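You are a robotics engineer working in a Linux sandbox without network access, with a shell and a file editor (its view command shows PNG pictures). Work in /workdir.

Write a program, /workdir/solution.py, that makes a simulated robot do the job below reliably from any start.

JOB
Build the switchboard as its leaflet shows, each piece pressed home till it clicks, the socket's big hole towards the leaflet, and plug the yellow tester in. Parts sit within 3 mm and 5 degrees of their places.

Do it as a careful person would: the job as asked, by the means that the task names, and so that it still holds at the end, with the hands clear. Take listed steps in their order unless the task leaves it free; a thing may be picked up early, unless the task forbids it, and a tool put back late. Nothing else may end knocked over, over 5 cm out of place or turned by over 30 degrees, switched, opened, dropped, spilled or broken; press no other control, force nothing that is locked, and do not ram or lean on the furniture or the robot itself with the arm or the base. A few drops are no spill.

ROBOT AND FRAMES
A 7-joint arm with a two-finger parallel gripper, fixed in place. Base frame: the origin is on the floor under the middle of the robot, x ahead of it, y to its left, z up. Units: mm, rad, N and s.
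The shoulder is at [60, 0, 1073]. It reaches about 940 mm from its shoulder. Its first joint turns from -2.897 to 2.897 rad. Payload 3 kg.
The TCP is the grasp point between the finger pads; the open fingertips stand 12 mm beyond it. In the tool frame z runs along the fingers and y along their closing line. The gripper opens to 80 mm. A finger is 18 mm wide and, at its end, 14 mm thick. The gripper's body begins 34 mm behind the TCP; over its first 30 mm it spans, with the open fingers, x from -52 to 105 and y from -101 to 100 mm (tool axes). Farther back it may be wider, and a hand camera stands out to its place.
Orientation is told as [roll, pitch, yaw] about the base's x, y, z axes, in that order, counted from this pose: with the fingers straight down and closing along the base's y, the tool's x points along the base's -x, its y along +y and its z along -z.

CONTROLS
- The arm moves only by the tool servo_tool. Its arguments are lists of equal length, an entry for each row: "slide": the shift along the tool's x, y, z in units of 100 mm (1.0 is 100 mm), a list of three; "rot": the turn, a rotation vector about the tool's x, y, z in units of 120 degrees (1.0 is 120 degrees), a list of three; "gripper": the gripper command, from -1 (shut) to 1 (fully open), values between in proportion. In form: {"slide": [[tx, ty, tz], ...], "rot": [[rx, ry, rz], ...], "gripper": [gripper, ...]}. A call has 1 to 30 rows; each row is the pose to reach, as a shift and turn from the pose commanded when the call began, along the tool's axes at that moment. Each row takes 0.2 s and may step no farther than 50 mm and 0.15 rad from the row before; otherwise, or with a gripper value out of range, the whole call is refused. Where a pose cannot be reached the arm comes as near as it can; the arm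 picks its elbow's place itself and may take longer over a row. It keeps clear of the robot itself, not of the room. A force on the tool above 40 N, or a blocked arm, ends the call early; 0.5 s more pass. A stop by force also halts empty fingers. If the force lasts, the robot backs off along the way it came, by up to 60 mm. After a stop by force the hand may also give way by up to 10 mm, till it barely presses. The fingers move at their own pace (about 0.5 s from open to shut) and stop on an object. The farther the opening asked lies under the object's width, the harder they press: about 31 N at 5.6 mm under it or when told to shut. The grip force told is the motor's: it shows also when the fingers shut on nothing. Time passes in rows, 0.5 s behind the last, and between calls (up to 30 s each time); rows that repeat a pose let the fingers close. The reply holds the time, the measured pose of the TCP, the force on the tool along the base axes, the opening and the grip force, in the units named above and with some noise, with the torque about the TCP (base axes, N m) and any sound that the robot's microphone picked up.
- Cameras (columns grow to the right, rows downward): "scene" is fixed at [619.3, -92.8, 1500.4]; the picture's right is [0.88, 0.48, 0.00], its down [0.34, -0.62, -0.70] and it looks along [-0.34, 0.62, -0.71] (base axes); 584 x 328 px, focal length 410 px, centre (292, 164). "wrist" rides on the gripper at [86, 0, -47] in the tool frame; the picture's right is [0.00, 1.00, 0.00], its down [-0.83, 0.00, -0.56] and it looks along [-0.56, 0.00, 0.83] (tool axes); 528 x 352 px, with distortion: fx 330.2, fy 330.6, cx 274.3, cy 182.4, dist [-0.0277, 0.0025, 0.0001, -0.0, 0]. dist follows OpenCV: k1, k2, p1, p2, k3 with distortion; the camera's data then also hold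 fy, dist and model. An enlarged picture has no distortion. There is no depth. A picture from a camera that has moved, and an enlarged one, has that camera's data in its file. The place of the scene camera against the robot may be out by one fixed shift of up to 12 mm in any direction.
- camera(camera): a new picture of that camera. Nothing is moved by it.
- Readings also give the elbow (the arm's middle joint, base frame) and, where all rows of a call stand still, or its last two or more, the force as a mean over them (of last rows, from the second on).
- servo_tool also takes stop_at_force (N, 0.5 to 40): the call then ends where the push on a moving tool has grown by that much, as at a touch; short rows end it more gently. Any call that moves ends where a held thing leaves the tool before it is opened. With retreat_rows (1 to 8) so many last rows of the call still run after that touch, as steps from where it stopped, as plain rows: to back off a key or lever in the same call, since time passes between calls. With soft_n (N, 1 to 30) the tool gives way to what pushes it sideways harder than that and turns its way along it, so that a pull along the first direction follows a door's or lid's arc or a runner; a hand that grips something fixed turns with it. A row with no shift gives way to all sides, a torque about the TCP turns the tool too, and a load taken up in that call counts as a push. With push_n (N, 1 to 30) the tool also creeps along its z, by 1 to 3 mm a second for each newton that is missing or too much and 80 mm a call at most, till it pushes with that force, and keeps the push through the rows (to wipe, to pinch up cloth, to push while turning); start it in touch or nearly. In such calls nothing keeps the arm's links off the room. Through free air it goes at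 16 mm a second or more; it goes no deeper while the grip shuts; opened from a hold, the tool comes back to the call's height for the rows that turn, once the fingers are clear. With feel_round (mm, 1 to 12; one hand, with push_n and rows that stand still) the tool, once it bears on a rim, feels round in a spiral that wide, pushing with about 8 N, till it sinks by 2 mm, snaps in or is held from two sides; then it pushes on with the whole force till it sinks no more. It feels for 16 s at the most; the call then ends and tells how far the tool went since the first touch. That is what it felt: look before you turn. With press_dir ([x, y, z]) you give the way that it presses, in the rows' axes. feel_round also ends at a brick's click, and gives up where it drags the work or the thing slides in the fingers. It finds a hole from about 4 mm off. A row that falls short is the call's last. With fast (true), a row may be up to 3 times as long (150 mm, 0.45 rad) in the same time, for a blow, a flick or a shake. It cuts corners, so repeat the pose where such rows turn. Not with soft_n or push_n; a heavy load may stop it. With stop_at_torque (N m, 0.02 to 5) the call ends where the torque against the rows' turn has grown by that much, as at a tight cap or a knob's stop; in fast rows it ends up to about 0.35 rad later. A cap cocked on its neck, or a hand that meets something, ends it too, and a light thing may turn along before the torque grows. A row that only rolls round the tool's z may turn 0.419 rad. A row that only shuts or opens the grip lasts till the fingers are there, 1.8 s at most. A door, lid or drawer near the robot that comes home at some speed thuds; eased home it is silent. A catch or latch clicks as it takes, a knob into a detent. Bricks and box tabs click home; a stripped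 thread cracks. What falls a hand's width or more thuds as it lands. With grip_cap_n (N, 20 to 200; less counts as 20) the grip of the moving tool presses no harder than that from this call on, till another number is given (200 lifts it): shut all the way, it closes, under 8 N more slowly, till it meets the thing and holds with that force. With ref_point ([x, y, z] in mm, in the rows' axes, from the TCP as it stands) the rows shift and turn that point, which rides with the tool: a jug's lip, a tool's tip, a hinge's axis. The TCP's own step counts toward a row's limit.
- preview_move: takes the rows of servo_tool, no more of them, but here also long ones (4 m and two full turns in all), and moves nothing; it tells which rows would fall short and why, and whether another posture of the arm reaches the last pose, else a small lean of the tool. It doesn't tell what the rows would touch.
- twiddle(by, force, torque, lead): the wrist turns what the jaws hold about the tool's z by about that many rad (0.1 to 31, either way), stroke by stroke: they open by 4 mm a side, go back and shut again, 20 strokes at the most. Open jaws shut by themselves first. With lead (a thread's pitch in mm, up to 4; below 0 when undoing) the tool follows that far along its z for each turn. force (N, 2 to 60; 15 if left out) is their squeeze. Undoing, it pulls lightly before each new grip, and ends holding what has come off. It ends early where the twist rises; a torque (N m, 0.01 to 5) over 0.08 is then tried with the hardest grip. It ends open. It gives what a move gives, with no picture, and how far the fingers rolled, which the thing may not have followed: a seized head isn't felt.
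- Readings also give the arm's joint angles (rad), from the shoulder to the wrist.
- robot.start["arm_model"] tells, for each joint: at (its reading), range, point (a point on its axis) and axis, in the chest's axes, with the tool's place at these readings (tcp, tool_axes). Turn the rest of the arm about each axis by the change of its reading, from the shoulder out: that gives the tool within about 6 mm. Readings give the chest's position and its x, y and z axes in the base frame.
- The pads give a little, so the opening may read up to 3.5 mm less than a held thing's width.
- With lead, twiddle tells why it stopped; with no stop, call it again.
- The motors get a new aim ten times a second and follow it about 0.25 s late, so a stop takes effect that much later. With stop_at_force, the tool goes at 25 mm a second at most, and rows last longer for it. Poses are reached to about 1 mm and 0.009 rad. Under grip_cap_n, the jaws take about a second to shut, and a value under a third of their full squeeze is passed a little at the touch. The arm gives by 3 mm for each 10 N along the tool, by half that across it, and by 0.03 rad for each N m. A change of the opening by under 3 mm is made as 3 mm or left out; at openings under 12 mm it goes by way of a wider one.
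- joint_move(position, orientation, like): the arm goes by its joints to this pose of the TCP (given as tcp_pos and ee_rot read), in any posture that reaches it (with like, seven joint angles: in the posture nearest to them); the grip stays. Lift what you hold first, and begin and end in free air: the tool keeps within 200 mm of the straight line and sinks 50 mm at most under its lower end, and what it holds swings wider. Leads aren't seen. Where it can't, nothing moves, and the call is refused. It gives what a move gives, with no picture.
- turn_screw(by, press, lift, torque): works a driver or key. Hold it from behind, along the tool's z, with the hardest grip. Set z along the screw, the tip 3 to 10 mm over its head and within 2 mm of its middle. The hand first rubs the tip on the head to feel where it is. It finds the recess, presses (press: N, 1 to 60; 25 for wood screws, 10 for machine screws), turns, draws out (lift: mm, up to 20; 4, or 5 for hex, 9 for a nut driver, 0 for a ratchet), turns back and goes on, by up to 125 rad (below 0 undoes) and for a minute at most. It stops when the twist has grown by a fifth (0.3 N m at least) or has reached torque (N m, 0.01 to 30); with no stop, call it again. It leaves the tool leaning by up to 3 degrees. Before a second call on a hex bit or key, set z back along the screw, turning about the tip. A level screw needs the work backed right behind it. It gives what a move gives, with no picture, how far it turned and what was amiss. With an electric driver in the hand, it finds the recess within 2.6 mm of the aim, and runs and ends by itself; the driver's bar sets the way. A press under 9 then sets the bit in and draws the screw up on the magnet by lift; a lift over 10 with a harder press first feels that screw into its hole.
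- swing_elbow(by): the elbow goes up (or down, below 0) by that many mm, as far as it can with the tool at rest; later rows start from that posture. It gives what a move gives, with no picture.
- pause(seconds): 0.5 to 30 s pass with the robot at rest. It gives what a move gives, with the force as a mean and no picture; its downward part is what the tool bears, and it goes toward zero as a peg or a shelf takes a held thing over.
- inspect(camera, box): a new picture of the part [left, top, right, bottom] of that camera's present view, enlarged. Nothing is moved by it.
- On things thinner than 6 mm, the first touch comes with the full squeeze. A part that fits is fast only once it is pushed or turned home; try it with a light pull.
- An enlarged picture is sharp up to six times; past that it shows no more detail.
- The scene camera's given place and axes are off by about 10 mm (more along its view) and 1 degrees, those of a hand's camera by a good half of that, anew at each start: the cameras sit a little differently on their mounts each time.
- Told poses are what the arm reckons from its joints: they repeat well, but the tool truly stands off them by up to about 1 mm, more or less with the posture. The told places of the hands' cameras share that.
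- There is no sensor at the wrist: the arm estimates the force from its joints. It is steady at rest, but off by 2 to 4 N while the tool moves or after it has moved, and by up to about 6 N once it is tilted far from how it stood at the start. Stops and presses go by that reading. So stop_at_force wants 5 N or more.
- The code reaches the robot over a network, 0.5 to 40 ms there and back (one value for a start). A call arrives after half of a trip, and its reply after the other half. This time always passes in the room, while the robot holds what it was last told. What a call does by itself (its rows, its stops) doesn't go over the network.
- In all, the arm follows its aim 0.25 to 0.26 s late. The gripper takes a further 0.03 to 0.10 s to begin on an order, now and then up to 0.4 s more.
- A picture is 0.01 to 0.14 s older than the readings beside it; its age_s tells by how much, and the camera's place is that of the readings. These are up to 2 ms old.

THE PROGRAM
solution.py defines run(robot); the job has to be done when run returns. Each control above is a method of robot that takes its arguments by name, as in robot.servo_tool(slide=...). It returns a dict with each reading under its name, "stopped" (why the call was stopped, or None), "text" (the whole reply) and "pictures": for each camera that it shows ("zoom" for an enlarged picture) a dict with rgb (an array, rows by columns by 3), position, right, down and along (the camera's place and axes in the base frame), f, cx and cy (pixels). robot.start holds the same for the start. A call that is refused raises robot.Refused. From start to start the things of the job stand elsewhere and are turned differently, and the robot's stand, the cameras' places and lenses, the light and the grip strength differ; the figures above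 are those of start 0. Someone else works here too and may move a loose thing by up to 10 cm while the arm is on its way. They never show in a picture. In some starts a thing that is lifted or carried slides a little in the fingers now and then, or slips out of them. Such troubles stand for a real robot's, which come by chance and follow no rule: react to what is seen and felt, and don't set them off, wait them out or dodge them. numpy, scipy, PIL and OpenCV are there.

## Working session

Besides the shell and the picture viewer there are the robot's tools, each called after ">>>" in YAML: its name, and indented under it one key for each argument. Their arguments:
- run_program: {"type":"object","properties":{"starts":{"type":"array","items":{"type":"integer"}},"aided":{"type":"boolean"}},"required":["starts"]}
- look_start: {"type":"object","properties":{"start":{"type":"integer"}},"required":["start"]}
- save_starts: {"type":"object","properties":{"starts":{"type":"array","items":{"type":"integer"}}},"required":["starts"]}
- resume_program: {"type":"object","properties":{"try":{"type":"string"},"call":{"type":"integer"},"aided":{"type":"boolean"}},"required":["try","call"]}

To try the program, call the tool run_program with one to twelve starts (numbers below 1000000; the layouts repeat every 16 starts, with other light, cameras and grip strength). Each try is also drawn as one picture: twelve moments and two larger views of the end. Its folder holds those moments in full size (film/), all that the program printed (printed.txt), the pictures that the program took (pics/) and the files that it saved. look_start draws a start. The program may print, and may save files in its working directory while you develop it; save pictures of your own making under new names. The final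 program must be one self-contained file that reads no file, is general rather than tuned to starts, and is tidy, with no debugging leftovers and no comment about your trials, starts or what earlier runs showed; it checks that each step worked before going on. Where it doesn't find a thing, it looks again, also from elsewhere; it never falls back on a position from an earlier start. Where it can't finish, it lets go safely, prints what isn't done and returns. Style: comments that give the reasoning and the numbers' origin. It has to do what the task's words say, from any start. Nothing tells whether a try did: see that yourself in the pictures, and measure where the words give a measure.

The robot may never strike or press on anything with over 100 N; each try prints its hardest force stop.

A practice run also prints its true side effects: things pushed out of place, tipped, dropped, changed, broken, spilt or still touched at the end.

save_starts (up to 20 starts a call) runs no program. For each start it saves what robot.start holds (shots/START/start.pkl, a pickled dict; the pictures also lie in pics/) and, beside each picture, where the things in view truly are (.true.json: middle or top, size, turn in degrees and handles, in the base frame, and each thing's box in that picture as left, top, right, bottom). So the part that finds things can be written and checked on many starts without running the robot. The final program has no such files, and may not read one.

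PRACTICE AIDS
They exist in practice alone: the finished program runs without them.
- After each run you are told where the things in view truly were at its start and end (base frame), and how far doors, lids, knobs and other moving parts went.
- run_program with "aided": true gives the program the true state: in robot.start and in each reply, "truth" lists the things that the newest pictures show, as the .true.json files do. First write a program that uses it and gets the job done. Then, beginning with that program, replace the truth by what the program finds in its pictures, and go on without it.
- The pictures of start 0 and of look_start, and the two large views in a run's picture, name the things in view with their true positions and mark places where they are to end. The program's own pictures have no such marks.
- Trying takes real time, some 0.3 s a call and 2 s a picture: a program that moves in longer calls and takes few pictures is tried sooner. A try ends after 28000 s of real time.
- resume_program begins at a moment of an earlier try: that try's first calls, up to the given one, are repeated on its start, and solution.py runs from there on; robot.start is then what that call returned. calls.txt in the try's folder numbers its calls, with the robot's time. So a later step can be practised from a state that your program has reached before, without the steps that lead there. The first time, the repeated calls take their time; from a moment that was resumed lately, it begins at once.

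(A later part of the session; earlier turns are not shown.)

```bash
cd /workdir; cat src/i_grips.py src/j_look.py
```

```text
# ======================================================================
# Ways to hold the parts, and what to do with them
# ======================================================================
X, Y, Z = np.eye(3)


class Grip:
    """A pinch on a part, told in the part's axes.

    The fingers close along `closing` on two faces `width` apart, whose mean has the corners `face`.
    They lean by `lean` about that line (above 0 the camera rises) and reach `depth` mm under the
    faces' top; `gap` is the air beside each of them on the way down.
    """

    def __init__(self, closing, face, width, lean, depth, gap, cost):
        self.closing, self.face, self.width = closing, np.array(face, float), width
        self.lean, self.depth, self.opening = lean, depth, width + 2 * gap
        self.cost = cost + 1.5 * abs(lean)

    def tool(self, T, height=0.0):
        """The tool's pose for the part at T, or `height` mm before it on the way down the faces."""
        y = T[:3, :3] @ self.closing
        x = unit(np.cross(y, -UP))
        down, face = np.cross(x, y), apply(T, self.face)
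        tool = pose(face.mean(0), np.column_stack([x, y, down])) @ turn('y', self.lean) @ shift(z=-PAD)
        reached = (apply(tool, [(-9, 0, TIP), (9, 0, TIP)]) @ down).max() - (face @ down).min()
        return pose((self.depth - height - reached) * down) @ tool

    def points(self):
        return np.vstack([hand_points(self.opening), finger_points(self.width)])


# Leans that the hand's camera and the block on its back allow next to the table. A module needs
# 86 degrees to stand up; they are shared between picking it up and setting it down.
LEANS = deg([0, -7, 7, -14, 14, -20, 20, -26, -30, 30, 40, 46, 50])
DEPTHS = ((19, 0), (16, 0.1), (13, 0.4), (10, 0.9), (6.5, 1.6))     # and the price of a shallow hold
GAPS = ((7, 0), (3.5, 0.8))


def grips(shape, T):
    """All pinches of the shape at T whose closing line is about level, the cheapest first."""
    leans, depths, gaps = LEANS, DEPTHS, GAPS
    if shape is GRID:
        # Through two windows, or at an end where the middle is out of reach. The fingers just fit.
        spans = [(x, 2 * PITCH + 2.4, 0.03 * abs(x)) for x in PITCH * np.arange(-2, 2)] + [(-104.5, 29, 3), (104.5, 29, 3)]
        faces = [(X, [(x, 0, GRID_TOP)], width, cost) for x, width, cost in spans]
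        leans, depths, gaps = LEANS[:5], ((5, 0),), ((2, 0),)
    elif shape is COVER:
        # By one rail, and only just deep enough: the inner finger will hang over the modules.
        faces = [(Y, [(x, y, 12)], 22.5, 0.04 * abs(x)) for x in (0, -25, 25, -50, 50) for y in (-34.75, 34.75)]
        leans, depths = LEANS[:5], ((5.5, 0),)
    elif shape is TESTER:
        level = np.cross(T[2, :3], Z)
        first = heading(level) if np.linalg.norm(level) > 0.1 else 0.0
        faces = [(turn('z', first + a)[:3, 0], [(0, 0, 6), (0, 0, 25)], 2 * TESTER_RADIUS, 0)
                 for a in deg(np.arange(0, 180, 15))]
        if abs(T[2, 2]) < 0.5:      # lying, its faces are the lines at the height of its axis
            depths = ((14, 0), (10, 0.2), (6.5, 0.9))
        elif T[2, 2] < 0:           # overturned, its pins must stay clear of the hand
            depths = DEPTHS[2:]
    else:
        half = shape.high[0]
        faces = [(Y, [(x, 0, z) for x in (-half, half) for z in FLANGE], 45, 0)]
        faces += [(X, [(0, y + shove, z) for y in (-22.5, 22.5) for z in FLANGE], 2 * half, 0.2 + abs(shove) / 20)
                  for shove in ((0, -10, 10) if abs(T[2, 1]) < 0.5 else (0,))]
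        if abs(T[2, 2]) < 0.5:      # lying, it can be taken by its body too
            faces += [(Y, [(x, 0, 11) for x in (1.4 - half, half - 1.4)], 41.6, 1)]
        # Across the lane behind the box it may only be had between its foot and its face.
        faces += [(Z, [(x, 0, shape.middle[2]) for x in (1.4 - half, half - 1.4)], min(shape.high[2], 34.2), 2.5)]
    return sorted((Grip(sign * closing, face, width, lean, depth, gap, cost + shallow + tight + 4 * abs(T[2, :3] @ closing))
                   for closing, face, width, cost in faces if abs(T[2, :3] @ closing) < 0.37
                   for sign, lean, (depth, shallow), (gap, tight) in itertools.product((1, -1), leans, depths, gaps)),
                  key=lambda grip: grip.cost)


def stances(shape):
    """The ways a part may be set down, by how many more regrips it then needs."""
    if shape is TESTER:
        return [[ON_PINS], [turn('y', deg(90)) @ spin for spin in spun(LEVEL, 15)]]
    if shape in (GRID, COVER):
        return [[LEVEL]]
    # A module tips over at 24 degrees, so let go at half of that it rocks onto its foot.
    return [[LEVEL, turn('y', deg(12)), turn('y', deg(-12))],
            [turn(axis, sign * LYING) for axis in ('yx' if shape is SOCKET else 'y') for sign in (1, -1)]]


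def landed(shape, T):
    """Where a part comes to rest that is let go in touch with the ground."""
    if shape in (GRID, COVER, TESTER) or T[2, 2] < np.cos(deg(24)):
        return T
    return pose((*T[:2, 3], apply(T, shape.corners)[:, 2].min())) @ turn('z', heading(T[:3, 1]) - np.pi / 2)


class Move:
    """A pick, and the pose that the part is brought to: its seat, or a place on the table."""

    def __init__(self, part, grip, goal, mounts, cost):
        self.part, self.grip, self.goal, self.mounts, self.cost = part, grip, goal, mounts, cost


class Planner:
    """Chooses the next move for a part in a terrain that holds everything but this part."""
    CRAMPED = {18.0: 0, 12.0: 0.1, 7.5: 0.3, 4.5: 0.8, 3.0: 1.8, 1.5: 4}       # by the room round the hand

    def __init__(self, pilot, scene, part, terrain):
        self.pilot, self.scene, self.part, self.shape, self.terrain = pilot, scene, part, part.shape, terrain

    def over_table(self, tool, width):
        """Whether the fingers stay 2 mm over the table, and the hand, which is known less well, 5 mm."""
        corners = np.vstack([apply(T, FINGER.corners) for T in finger_poses(width)])
        return self.terrain.lowest(corners, tool) > 2 and self.terrain.lowest(HAND.corners, tool) > 5

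    def price(self, tool, grip, least=1.5):
        """What it costs to bring the hand straight down to a pose; infinite if it can't be done."""
        if not self.over_table(tool, grip.width):
            return np.inf
        # In the grid's windows the fingertips may touch its rest.
        room = self.terrain.room(grip.points(), raised(tool, 6 * (self.shape is GRID)))
        q = self.pilot.posture(tool, self.terrain) if room >= least else None
        above = self.pilot.posture(raised(tool, 50), self.terrain) if q is not None else None
        return np.inf if above is None else self.CRAMPED[room] + 0.5 * self.pilot.arm.strain(q)

    def seats(self, grip, G):
        """The seat poses that can be reached holding the part like this, with their costs."""
        slant = angle_between(G[:3, 2], -Z)
        if self.shape is TESTER:
            fits = slant < deg(33) and grip.depth > 12
        elif self.shape in (GRID, COVER):
            fits = True
        else:   # neighbours and the grid leave only the upper part of the plate's ends free
            fits = slant < deg(13) and grip.closing[1] and grip.depth < FLANGE[1] - FLANGE[0]
        for spin in spun(LEVEL, 360 if self.shape in (GRID, SOCKET, TESTER) else 180) if fits else ():
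            seat = self.scene.board @ self.part.seat @ spin
            yield seat, self.price(raised(seat @ G, 15), grip) + 4 * slant

    def mount(self, T):
        """The best move straight from T to the seat, or None."""
        best = None
        for grip in grips(self.shape, T):
            if best and grip.cost > best.cost:
                break
            tool = grip.tool(T)
            seat, cost = min(self.seats(grip, inv(T) @ tool), key=lambda s: s[1], default=(None, np.inf))
            cost += grip.cost
            if cost < (best.cost if best else np.inf):
                cost += self.price(tool, grip)
                if cost < (best.cost if best else np.inf):
                    best = Move(self.part, grip, seat, True, cost)
        return best

    def picks(self, T, turns_to=None):
        """The feasible grips at T, cheapest first, as (cost, grip, stance); with `turns_to` only
        those in which the part can be set down in one of these stances."""
        found = []
        for grip in grips(self.shape, T):
            if len(found) >= 4 and grip.cost > sorted(f[0] for f in found)[3]:
                break
            tool = grip.tool(T)
            stance = None
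            if turns_to:
                laid = [(self.terrain.table @ resting(self.shape, R) @ inv(T) @ tool, R) for R in turns_to]
                laid = [(max(angle_between(end[:3, 2], -UP), 0.7) + 3 * abs(end[2, 1]) + 0.01 * (R is not LEVEL), R)
                        for end, R in laid
                        if abs(end[2, 1]) < 0.3 and self.over_table(end, grip.width)]
                if not laid:
                    continue
                awkward, stance = min(laid, key=lambda option: option[0])
            cost = grip.cost + self.price(tool, grip) + (awkward if turns_to else 0)
            if cost < np.inf:
                found.append((cost, grip, stance))
        return sorted(found, key=lambda f: f[0])[:4]

    def spots(self, near):
        """Free places on the table between the robot and the box, the roomy and near ones first."""
        free = cv2.distanceTransform(np.uint8(self.terrain.heights < -1), cv2.DIST_L2, 3) * Terrain.CELL
        local = np.array([(x, y, 0) for x in range(-225, 246, 30) for y in range(-305, -94, 30)], float)
        room, spots = free[Terrain.cells(local)], apply(self.terrain.table, local)
        reach = np.linalg.norm((spots - self.pilot.arm.shoulder)[:, :2], axis=1)
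        cost = (np.maximum(85 - room, 0) / 25 + np.linalg.norm((spots - near)[:, :2], axis=1) / 200
                + np.abs(reach - 520) / 150)
        return [(cost[k], spots[k]) for k in np.argsort(cost) if room[k] > min(self.shape.radius, 50) + 8]

    def lay(self, grip, G, stance, near, goes_on=None):
        """The best pose on the table for the part held like this, from which `goes_on` is true; and its cost."""
        options = []
        for spot_cost, spot in self.spots(near):
            if len(options) >= 12 and spot_cost + 1 > min(cost for cost, _ in options):
                break
            for R in spun(stance, 20):
                T = pose(spot) @ resting(self.shape, R)
                turned = abs(wrap(heading((T @ G)[:3, 1]) - heading((self.part.T @ G)[:3, 1])))
                cost = spot_cost + 0.2 * turned + self.price(T @ G, grip, 7.5)
                if cost < np.inf:
                    options.append((cost, T))
        options.sort(key=lambda option: option[0])
        return next(((cost, T) for cost, T in options[:25] if goes_on is None or goes_on(landed(self.shape, T))), (np.inf, None))

    def shift_over(self, ranks=(0, 1)):
        """The best move to a free place: standing the part up if one move does that, else onto its side."""
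        T, ways = self.part.T, stances(self.shape)
        tests = (self.mount, lambda laid: self.picks(laid, ways[0]))
        for rank in ranks[:len(ways)]:
            best = None
            for cost, grip, stance in self.picks(T, ways[rank]):
                if best is None or cost + 1 < best.cost:
                    more, goal = self.lay(grip, inv(T) @ grip.tool(T), stance, self.part.middle, tests[rank])
                    if goal is not None and (best is None or cost + more < best.cost):
                        best = Move(self.part, grip, goal, False, cost + more)
            if best:
                return best
        return None

    def ease(self, T=None, limit=np.inf):
        """The cost of the easiest way to take the part up. Where there is none it is 12 and more,
        by how much of the table within 50 mm is taken: freeing a part may need several steps."""
        T = self.part.T if T is None else T
        around = apply(T, self.shape.middle) + np.vstack([ring(r, 0, n=24) for r in (30, 40, 50)])
        limit = min(limit, 12 + 20 * np.mean(self.terrain.height_at(around) > self.terrain.table[2, 3]))
        for grip in grips(self.shape, T):
            if grip.cost < limit:
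                limit = min(limit, grip.cost + self.price(grip.tool(T), grip))
        return limit

    def drag(self, limit):
        """The best way to draw the part to where it is easier to take than `limit`: that cost, the
        tool's pose with the shut fingertips on the part, and the level shift. None if there is none."""
        T, best = self.part.T, None
        outline = apply(T, self.shape.points)
        ground = self.terrain.table[2, 3]
        for distance, angle in itertools.product((20, 40, 65, 95), deg(np.arange(0, 360, 20))):
            way = distance * np.array([np.cos(angle), np.sin(angle), 0])
            # It may start in touch with something, but has to come clear of it at once.
            swept = np.vstack([outline + t * unit(way) for t in np.arange(5, distance + 6, 5)])
            if (self.terrain.height_at(swept) > np.maximum(swept[:, 2], ground + 1)).any():
                continue
            effort = 1 + distance / 80
            cost = effort + self.ease(pose(way) @ T, limit - effort)
            tool = self._dragger(way) if cost < limit - 0.01 else None
            if tool is not None:
                best, limit = (cost, tool, way), cost
        return best

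    def _dragger(self, way):
        corners = apply(self.part.T, self.shape.corners)
        middle = apply(self.part.T, (0, 0, TESTER_TOP / 2) if self.shape is TESTER else self.shape.middle)
        top = np.r_[middle[:2], corners[:, 2].max()]
        pinch, options = Grip(Y, [top], 0, 0, 0, 0, 0), []
        for lean, yaw in itertools.product(LEANS[:7], deg(np.arange(0, 360, 20))):
            tool = pose(top) @ turn('z', yaw) @ DOWN @ turn('y', lean) @ shift(9 * np.sign(lean), 0, -TIP)
            cost = 3 * abs(lean) + max(self.price(pose(t * way) @ tool, pinch, 4.5) for t in (0, 0.5, 1))
            options.append((cost, tool))
        cost, tool = min(options, key=lambda option: option[0])
        return tool if cost < np.inf else None


# ======================================================================
# Looking
# ======================================================================
class Surveyor:
    """Takes the pictures that build the scene and keep it up to date."""
    FIRST_RIM = 720 + BOX_HEIGHT        # a table of standard height; only the first guess
    # Target in the table's frame, distance, slant and its side, yaw of the hand (degrees from the
    # board's y). The box views differ enough in all three to tell the camera's mount.
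    BOX_VIEWS = (((0, 0, BOX_HEIGHT), 240, 36, -80, -80), ((0, 0, BOX_HEIGHT), 220, 0, 0, 0),
                 ((0, 0, BOX_HEIGHT), 240, 36, 80, 80))
    TABLE_VIEWS = (((-110, 80, 0), 340, 12, 70, 90), ((-130, -190, 0), 380, 12, 20, 0),
                   ((190, -190, 0), 380, 12, -20, 0), ((200, 50, 0), 340, 12, -70, -90), ((0, 90, 0), 320, 0, 0, -130))

    def __init__(self, hand, pilot):
        self.hand, self.pilot, self.scene = hand, pilot, None

    def picture(self, points=None, border=10.0):
        return classify(self.hand.picture(points, border), self.scene.white)

    def _aim(self, target, distance, slant, side, yaw):
        table = self.scene.table
        direction = table @ turn('z', deg(side)) @ turn('x', deg(slant))
        self.pilot.aim(apply(table, target), distance, -direction[:3, 2], heading(table[:3, 1]) + deg(yaw))

    def _spot_box(self):
        """The box's rough pose. If the arm hides it, the hand draws in and turns between looks."""
        hand, pictures = self.hand, self.hand.robot.start['pictures']
        for yaw in deg([0, 50, -100, -50, 0]):
            views = [View(picture, Lens()) for picture in pictures.values()]
            T, score = max((find_box(view, self.FIRST_RIM, view.on_level(view.centre, self.FIRST_RIM), 450)
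                            for view in views), key=lambda found: found[1])
            if score > 0.3:
                return T
            out = (hand.T[:3, 3] - hand.arm.shoulder) * [1, 1, 0]
            self.pilot.go(pose(360 * unit(out) - out) @ hand.T)
            self.pilot.go(hand.T @ turn('z', yaw))
            pictures = {name: hand.robot.camera(camera=name)['pictures'][name] for name in ('scene', 'wrist')}
        raise Trouble('the box is not to be seen')

    def first_look(self):
        """Find the box, calibrate the hand camera on it, and map the table."""
        hand, pilot = self.hand, self.pilot
        self.scene = scene = Scene(self._spot_box())
        pilot.terrain = scene.terrain()
        # The hand may start next to a wall, so it comes in front of the box before it turns.
        box = scene.board[:3, 3]
        pilot.go(pose(box - 220 * unit((box - hand.arm.shoulder) * [1, 1, 0]) + 230 * UP, hand.T[:3, :3]), step=40)
        self._aim((0, 0, BOX_HEIGHT), 300, 24, 0, 0)
        views = [hand.picture()]
        T, score = find_box(views[0], box[2], box, 250)
        if score > 0.3:
            scene.board = T
        for view in self.BOX_VIEWS:
            self._aim(*view)
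            views.append(hand.picture(apply(scene.board, BOX.corners)))
        for view in self.TABLE_VIEWS:
            self._aim(*view)
            views.append(hand.picture())
        fit = calibrate(views, scene.board, hand.lens)
        if fit.support < 0.3:
            raise Trouble('the box does not look as expected')
        hand.lens.freeze()
        scene.board, scene.white = fit.T, box_white(views, fit.T)
        views = [classify(view, scene.white) for view in views]
        scene.find_walls(views)
        self._map(views)

    def survey(self):
        """Map the table anew."""
        self.pilot.terrain = self.scene.terrain()
        views = []
        for view in self.BOX_VIEWS[1:2] + self.TABLE_VIEWS:
            self._aim(*view)
            views.append(self.picture())
        self._map(views)

    def _map(self, views):
        self.scene.locate_all(views)
        self.scene.map_clutter(views)
        self.pilot.terrain = self.scene.terrain()

    def examine(self, part):
        """Find the part's exact pose from two sides, close up."""
        scene, views, middle = self.scene, [], part.middle
        self.pilot.terrain = scene.terrain()
        corners = apply(part.T, part.shape.corners)
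        for side in (-1, 1):
            direction = unit(0.45 * side * scene.board[:3, 0] + 0.15 * scene.board[:3, 1] - UP)
            self.pilot.aim(middle, 140 + part.shape.radius, direction, None, scene.things([part]), corners)
            views.append(self.picture(corners, 25))
        sighting = scene.locate(part, views, middle)
        if sighting is None:
            raise Trouble(f'the {part.name} is not where it was')
        part.T = sighting.T

    def confirm(self, part):
        """Refine the part's pose from where the hand is."""
        view = self.picture(apply(part.T, part.shape.corners), 15)
        sighting = Sighting(part.shape, part.T, self.scene.evidence([view], [part]), (4, 4, 1, 0.04, 0.04, 0.15))
        if not sighting.sound:
            raise Trouble(f'the {part.name} is not where it was')
        part.T = sighting.T
```

```bash
cd /workdir; cat src/k_handle.py src/l_job.py dev/tail.py; cat dev/build.sh
```

```text
# ======================================================================
# Handling
# ======================================================================
class Handler:
    """Picks, sets down and mounts parts; every step is checked, and raises Trouble if it failed."""
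    HOVER = 45.0            # from here the camera has the part in the middle of its picture
    PUSH = 30.0             # the firmest push that a push fit is said to need
    # How far a part hangs over its seat for the last look: just clear of all it has to enter.
    LAST_LOOK = {GRID: 12.0, COVER: 24.0, TESTER: 28.0}
    # Openings at which both fingertips bear on a part's rim, and on no button or rocker.
    STRADDLE = {GRID: 50.0, COVER: 55.0, TESTER: 22.0}

    def __init__(self, hand, pilot, eyes):
        self.hand, self.pilot, self.eyes = hand, pilot, eyes
        self.held = self.grip = self.hold = None        # the part, its pinch and its pose in tool axes

    @property
    def scene(self):
        return self.eyes.scene

    def rise(self, height):
        self.pilot.go(raised(self.hand.T, height), step=10)

    def pick(self, part, grip):
        hand, pilot = self.hand, self.pilot
        pilot.terrain = self.scene.terrain()
        hand.set_opening(grip.opening)
        pilot.travel(grip.tool(part.T, self.HOVER))
        self.eyes.confirm(part)
        above, tool = grip.tool(part.T, grip.depth + 6), grip.tool(part.T)
        if hand.feel(above, 4) < 2.5:
            hand.settle(above)
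            hand.feel(tool)
        if apart(hand.T, tool)[0] > 2.5:
            raise Trouble(f'the hand met something on the way to the {part.name}')
        hand.set_opening(grip.width - 10)       # twice what the full squeeze needs
        self.held, self.grip = part, grip
        self.hold = shift(y=-(inv(hand.T) @ tool)[1, 3]) @ inv(hand.T) @ part.T       # the jaws centre it
        if not self.grips_well():
            self.release()
            raise Trouble(f'the fingers missed the {part.name}')
        pilot.terrain, pilot.load = self.scene.terrain([part]), apply(self.hold, part.shape.points)
        if hand.feel(pose(grip.tool(part.T, 35)[:3, 3] - tool[:3, 3]) @ hand.T, 5, 15) > 5:
            raise Trouble(f'the {part.name} is caught')
        self.check_grip()

    def grips_well(self):
        """The pads give, so a held part reads up to 3.5 mm thinner than it is."""
        return -4 < self.hand.opening - self.grip.width < 2.5

    def check_grip(self):
        if not self.grips_well():
            raise Trouble(f'the {self.held.name} is not properly in the fingers')

    def release(self):
        part = self.held
        part.T = landed(part.shape, self.hand.T @ self.hold)
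        self.hand.set_opening(self.grip.opening)
        self.held, self.pilot.load = None, np.zeros((0, 3))
        self.rise(self.HOVER)

    def look_in_hand(self, target=None):
        """Measure how the part sits in the fingers; with a target on the board, also the board's
        pose in the same picture, so that the camera's errors cancel. Gives the board's pose."""
        hand, scene, part = self.hand, self.scene, self.held
        self.check_grip()
        points = apply(hand.T @ self.hold, part.shape.corners)
        view = self.eyes.picture(points if target is None else np.vstack([points, apply(target, part.shape.corners)]), 15)
        # Between flat pads a part can only slide, and turn about the closing line; a round one also rolls.
        roll = 0.1 if part.shape is TESTER else 0.03
        spread, axes = (5, 0.15, 5, roll, 0.15, roll), hand.T[:3, :3]
        held, board = Fit(part.shape, hand.T @ self.hold, spread, axes), None
        fit_edges([held], [view], (5, 3, 1.5))
        if target is not None:
            board = Fit(scene.built(), scene.board, (1, 1, 0.7, 0.003, 0.003, 0.005))
            fit_edges([held, board], [view], (2, 1.2, 0.8, 0.6), lens=hand.lens)
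            hand.lens.error = hand.lens.expected.copy()
        self.fits = held, board
        if held.support < 0.3:
            raise Trouble(f'the {part.name} has shifted in the fingers')
        self.hold = inv(hand.T) @ held.T
        self.pilot.load = apply(self.hold, part.shape.points)
        return board and board.T

    def set_down(self, goal):
        hand = self.hand
        self.pilot.travel(raised(goal, 30) @ inv(self.hold))
        self.look_in_hand()
        hand.settle(raised(goal, 12) @ inv(self.hold))
        if hand.feel(raised(goal, -2) @ inv(self.hold), 1, 5) > 6:
            raise Trouble(f'the {self.held.name} met something on its way to the table')
        self.release()

    def mount(self, seat):
        """Bring the held part into its seat and press it home."""
        hand, part = self.hand, self.held
        on_board, clicks = inv(self.scene.board) @ seat, hand.clicks
        lift = self.LAST_LOOK.get(part.shape, 36.0)
        self.pilot.travel(raised(seat, lift) @ inv(self.hold))
        for _ in range(3):
            hand.settle(raised(seat, lift) @ inv(self.hold))
            seat = self.look_in_hand(seat) @ on_board
            hand.settle(raised(seat, lift - 4) @ inv(self.hold))
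            tool = seat @ inv(self.hold)
            hand.feel(raised(tool, -1), 1.5)
            if part.shape is COVER:
                break
            if hand.T[2, 3] - tool[2, 3] > 3.5:     # on a rim, not yet on the catch
                hand.press(self.PUSH, feel_round=3)
            else:
                hand.press(self.PUSH, soft_n=3)
            if hand.clicks > clicks or hand.T[2, 3] - tool[2, 3] < 3.5:
                break
            self.rise(tool[2, 3] + lift - hand.T[2, 3])
        else:
            raise Trouble(f'the {part.name} does not go in')
        self.release()
        if hand.clicks == clicks:
            self.press(part, seat)
        if hand.clicks == clicks:
            raise Trouble(f'the {part.name} did not click')
        part.T, part.mounted = self.scene.board @ on_board, True

    def press(self, part, seat):
        """Press a part that lies in its seat home with the fingertips."""
        hand, pilot = self.hand, self.pilot
        height = FLANGE[1] if part.shape not in self.STRADDLE else part.shape.high[2]
        tools = [seat @ shift(z=height + TIP) @ spin @ DOWN for spin in spun(LEVEL, 180)]
        tool = min(tools, key=lambda T: (pilot.posture(T) is None, apart(T, hand.T)[1]))
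        pilot.terrain = self.scene.terrain()
        hand.set_opening(self.STRADDLE.get(part.shape, 37.0))
        pilot.travel(raised(tool, 25))
        hand.settle(raised(tool, 12))
        hand.feel(raised(tool, -1), 1.5)
        hand.press(self.PUSH)
        self.rise(self.HOVER)

    def drag(self, part, tool, way):
        """Draw a part over the table under the shut fingertips."""
        hand, pilot = self.hand, self.pilot
        pilot.terrain = self.scene.terrain()
        hand.set_opening(0)
        pilot.travel(raised(tool, self.HOVER))
        before = part.middle
        self.eyes.confirm(part)
        tool = pose((part.middle - before) * [1, 1, 0]) @ tool
        hand.feel(raised(tool, 6), 4)
        if hand.feel(raised(tool, -4), 1, 5) > 8:
            raise Trouble(f'the hand met something on the way to the {part.name}')
        hand.rows([np.eye(4)] * 3, push_n=7, press_dir=(-UP @ hand.T[:3, :3]).tolist())
        hand.line(pose(way) @ hand.T, 3, push_n=7, press_dir=(-UP @ hand.T[:3, :3]).tolist(), stop_at_force=15)
        self.rise(self.HOVER)
        part.T = pose(0.75 * way) @ part.T      # it slips or rolls a little under the fingers
        self.eyes.examine(part)

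    def back_out(self):
        """After trouble: get clear, and lay what is still in the fingers on a free part of the table."""
        hand, pilot, part = self.hand, self.pilot, self.held
        hand.feel(raised(hand.T, self.HOVER), 5, 20)
        if part is not None and hand.opening > hand.asked + 1.5:
            planner = Planner(pilot, self.scene, part, pilot.terrain)
            G = inv(self.hold)
            for stance in (pose(R=(hand.T @ self.hold)[:3, :3]), pose(R=(DOWN @ self.hold)[:3, :3])):
                goal = planner.lay(self.grip, G, stance, hand.T[:3, 3])[1]
                if goal is not None:
                    pilot.travel(raised(goal, 30) @ G)
                    hand.feel(raised(goal, -2) @ G, 1.5, 5)
                    self.release()
                    return
            raise Trouble(f'there is no room to put the {part.name} down')
        self.held, pilot.load = None, np.zeros((0, 3))


# ======================================================================
# The job
# ======================================================================
class Job:
    """Decides what to do next, from the scene as it is known."""
    AWKWARD = 4.0           # a pick that costs more has under 4.5 mm of room and a poor hold

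    def __init__(self, robot):
        self.hand = Hand(robot)
        self.pilot = Pilot(self.hand)
        self.eyes = Surveyor(self.hand, self.pilot)
        self.handler = Handler(self.hand, self.pilot, self.eyes)

    @property
    def scene(self):
        return self.eyes.scene

    def loose(self):
        return [part for part in self.scene.parts if not part.mounted and part.T is not None]

    def planner(self, part, without=(), extra=()):
        return Planner(self.pilot, self.scene, part, self.scene.terrain([part, *without], extra))

    def must_go_early(self, part):
        """Whether the growing board would run into the part, or bar the hand from it."""
        scene = self.scene
        earlier = scene.parts[:scene.parts.index(part)]
        x, y, z = np.abs(apply(inv(scene.table) @ part.T, part.shape.points)).T
        if ((x < COVER.high[0] + 4) & (y < COVER.high[1] + 4) & (z > BOX_HEIGHT - 6)).any():
            return True
        board = [(other.shape, scene.board @ other.seat) for other in earlier]
        return self.planner(part, self.loose(), board).ease() > self.AWKWARD

    def choose(self, part, may_mount, waiting=()):
        """The next step for the part, or for a neighbour that is in its way, as a function to call."""
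        planner = self.planner(part)
        ease = planner.ease()
        move = (may_mount and planner.mount(part.T)) or planner.shift_over()
        if move is None or ease > self.AWKWARD:
            limit = ease if move else np.inf
            drag = None if part.shape in REST_HEIGHT else planner.drag(ease)
            relief = {other: 1.5 + self.planner(part, [other]).ease() for other in self.loose()
                      if other not in (part, *waiting) and other.shape not in REST_HEIGHT
                      and np.linalg.norm(other.middle - part.middle) < part.shape.radius + 100}
            for other in sorted(relief, key=relief.get):
                step = relief[other] < (drag[0] if drag else limit) and self.choose(other, False, (*waiting, part))
                if step:
                    return step
            if drag:
                return lambda: self.handler.drag(part, *drag[1:])
        return move and (lambda: self.carry_out(move))

    def carry_out(self, move):
        self.handler.pick(move.part, move.grip)
        if move.mounts:
            self.handler.mount(move.goal)
        else:
            self.handler.set_down(move.goal)

    def next_step(self):
        scene = self.scene
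        if not scene.parts[0].mounted:
            for part in self.loose():
                step = part.shape not in REST_HEIGHT and self.must_go_early(part) and self.choose(part, False)
                if step:
                    return step
        part = next(part for part in scene.parts if not part.mounted)
        if part.T is None:
            raise Trouble(f'the {part.name} is not to be seen')
        step = self.choose(part, True)
        if not step:
            raise Trouble(f'there is no way to take the {part.name}')
        return step

    def undone(self):
        return [part for part in (self.scene.parts if self.scene else kit()) if not part.mounted]

    def work(self):
        self.eyes.first_look()
        troubles, steps, sure = 0, 0, True
        while self.undone() and troubles < 12 and steps < 70:
            steps += 1
            try:
                if not sure:
                    self.handler.back_out()
                    self.eyes.survey()
                    sure = True
                self.next_step()()
            except (Trouble, self.hand.robot.Refused) as trouble:
                print('Looking again:', trouble)
                troubles, sure = troubles + 1, False


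def run(robot):
    job = Job(robot)
    job.work()
    print('Not done: ' + ', '.join(part.name for part in job.undone()) if job.undone() else 'The switchboard is built.')


import pickle, time, traceback
LOG=[]; SHOTS=[]
np.set_printoptions(precision=2,suppress=True,linewidth=170)
def _overlay(v,things,others=()):
    im=np.ascontiguousarray((255*np.clip(v.rgb/max(np.percentile(v.rgb,99.5),1),0,1)**0.75).astype(np.uint8))
    for s,T in things:
        i=seen_edges(v,s,T,[t for t in things if t[1] is not T]+list(others))
        h=s.tangents[i]*s.lengths[i,None]*0.2
        for a,b in zip(v.project(apply(T,s.points[i]-h)),v.project(apply(T,s.points[i]+h))):
            cv2.line(im,tuple((a*16).astype(int).tolist()),tuple((b*16).astype(int).tolist()),(255,0,255),1,cv2.LINE_AA,4)
    return im
def shot(tag,things):
    if not LOG: return
    v=LOG[-1]['view']; im=_overlay(v,things)
    cv2.putText(im,tag,(4,14),0,0.5,(255,255,0),1,cv2.LINE_AA); cv2.imwrite('ov_%03d.jpg'%(len(LOG)-1),im[...,::-1]); LOG[-1]['things']=[(NAMES[s],T) for s,T in things]; LOG[-1]['tag']=tag
NAMES={v:k for k,v in list(globals().items()) if isinstance(v,Shape)}
_pic=Hand.picture
def _picture(self,*a,**k):
    v=_pic(self,*a,**k); LOG.append(dict(view=v,T=self.T,opening=self.opening,q=self.q,lens=self.lens.error.copy(),call=CALLS[0])); return v
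Hand.picture=_picture
CALLS=[0]
class Spy:
    def __init__(s,r): s.r=r; s.start=r.start; s.Refused=r.Refused
    def __getattr__(s,n):
        f=getattr(s.r,n)
        def g(**k):
            CALLS[0]+=1; return f(**k)
        return g
def dump():
    out=[]
    for e in LOG:
        v=e['view']; d={k:x for k,x in e.items() if k!='view'}
        d['pic']=dict(rgb=v.rgb,position=v.told[:3,3],right=v.told[:3,0],down=v.told[:3,1],along=v.told[:3,2],f=v.told_f,cx=v.centre[0]+.5,cy=v.centre[1]+.5); out.append(d)
    pickle.dump(out,open('log.pkl','wb'))
def state(h,S):
    return dict(call=CALLS[0],lens=h.lens.error.copy(),asked=h.asked,scene={k:(v.astype(np.int16) if k=='clutter' else v) for k,v in S.__dict__.items() if k not in('parts','block')},parts=[{k:v for k,v in p.__dict__.items() if k not in ('shape',)} for p in S.parts+[S.block]])
def restore(h,st):
    S=Scene(st['scene']['board']); S.__dict__.update(st['scene']); S.clutter=S.clutter.astype(np.float32); h.lens.error=st['lens'].copy(); h.lens.freeze(); h.asked=st['asked']
    for p,d in zip(S.parts+[S.block],st['parts']): p.__dict__.update(d)
    return S

def _wrap(cls,name,before=None,after=None):
    f=getattr(cls,name)
    def g(self,*a,**k):
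        c=before(self,*a,**k) if before else None
        try: return f(self,*a,**k)
        finally:
            if after: after(self,c,*a,**k)
    setattr(cls,name,g)
JOB=[None]; STATES={}; VERBOSE=[]
def say(*a): VERBOSE.append(' '.join(str(x) for x in (CALLS[0],f'p{len(LOG)-1}')+a))
def loc(p): L=inv(JOB[0].scene.table)@p.T; return f'{apply(L,p.shape.middle).round()} tilt {np.degrees(np.arccos(L[2,2].clip(-1,1))):.0f}'
def _conf(s,c,p): shot('confirm',[(p.shape,p.T)]); say(' confirm %.1fmm %.1fd'%(apart(c,p.T)[0],np.degrees(apart(c,p.T)[1])))
_wrap(Surveyor,'confirm',lambda s,p:p.T,_conf)
_wrap(Surveyor,'examine',lambda s,p:p.T,lambda s,c,p:(shot('examine',[(p.shape,p.T)]),say(' examine',loc(p))))
def _lih(s,c,*a):
    if not hasattr(s,'fits'): return
    f,b=s.fits; shot('hand',[(x.shape,x.T) for x in s.fits if x and NAMES.setdefault(x.shape,'built')]); R=s.hand.T[:3,:3]; d=f.strayed()
    say(' inhand',(d[:3]@R).round(1),np.degrees(d[3:]@R).round(1),'sup %.2f'%f.support,*((b.strayed()[:3].round(1),'%.2f'%b.support) if b else ()))
_wrap(Handler,'look_in_hand',None,_lih)
_wrap(Handler,'pick',lambda s,p,g:say('PICK',p.name,loc(p),'xyz'[np.abs(g.closing).argmax()],f'w{g.width:.0f} l{np.degrees(g.lean):.0f} d{g.depth} o{g.opening:.0f}'),lambda s,c,p,g:say(' w',s.hand.opening))
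_wrap(Handler,'drag',lambda s,p,t,w:say('DRAG',p.name,loc(p),(w@s.scene.board[:3,:3]).round()))
_wrap(Handler,'set_down',lambda s,g:say('LAY',(inv(s.scene.table)@g)[:3,3].round()))
_wrap(Handler,'mount',lambda s,g:say('MOUNT'))
_wrap(Handler,'press',lambda s,p,g:say('PRESS'))
_wrap(Handler,'back_out',lambda s:say('BACKOUT'))
_wrap(Surveyor,'_map',None,lambda s,c,v:say('MAP missing',[p.name for p in s.scene.parts+[s.scene.block] if p.T is None]))
_wrap(Hand,'feel',None,lambda s,c,T,*a:say(' feel short',(s.T-T)[:3,3].round(1),'STOP') if s.reading['stopped'] else None)
_wrap(Hand,'press',lambda s,*a,**k:s.T,lambda s,c,*a,**k:say(' press',k,(s.T-c)[:3,3].round(1),'clicks',s.clicks))
_note0=Hand._note
def _note1(s,r):
    if 'heard' in r['text']: say(' HEARD',r['text'].partition('heard:')[2].split('\n')[0])
    if r['stopped'] and 'as was asked' not in r['stopped']: say(' STOPPED',r['stopped'][:150])
    return _note0(s,r)
Hand._note=_note1
def _ns(s): STATES[CALLS[0]]=state(s.hand,s.scene); say('--- state')
_wrap(Job,'next_step',_ns)
_print=print
def print(*a,**k): say('PRINT',*a); _print(*a,**k)
_run=run
RESUME=None
def run(robot):
    robot=Spy(robot); init=Job.__init__
    def init2(s,r): init(s,r); JOB[0]=s
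    Job.__init__=init2
    if RESUME:
        st=pickle.loads(RESUME); CALLS[0]=st['call']
        def fl(s): s.scene=restore(s.hand,st); s.pilot.terrain=s.scene.terrain()
        Surveyor.first_look=fl
    try: _run(robot)
    except Exception: traceback.print_exc(file=__import__('sys').stdout); say(traceback.format_exc())
    finally:
        dump(); pickle.dump(STATES,open('states.pkl','wb')); open('verbose.txt','w').write('\n'.join(VERBOSE)+'\n')
#!/bin/bash
# build.sh [run call] : dev build, optionally resuming from a saved state
cd /workdir; cat src/*.py dev/tail.py > solution.py
if [ -n "$1" ]; then python - <<P
import pickle
st=pickle.load(open('/workdir/runs/$1/states.pkl','rb'))[$2]
open('/workdir/solution.py','a').write('\nimport zlib\nRESUME=zlib.decompress(%r)\n'%__import__('zlib').compress(pickle.dumps(st)))
P
fi
python -c "compile(open('/workdir/solution.py').read(),'s','exec')"
```

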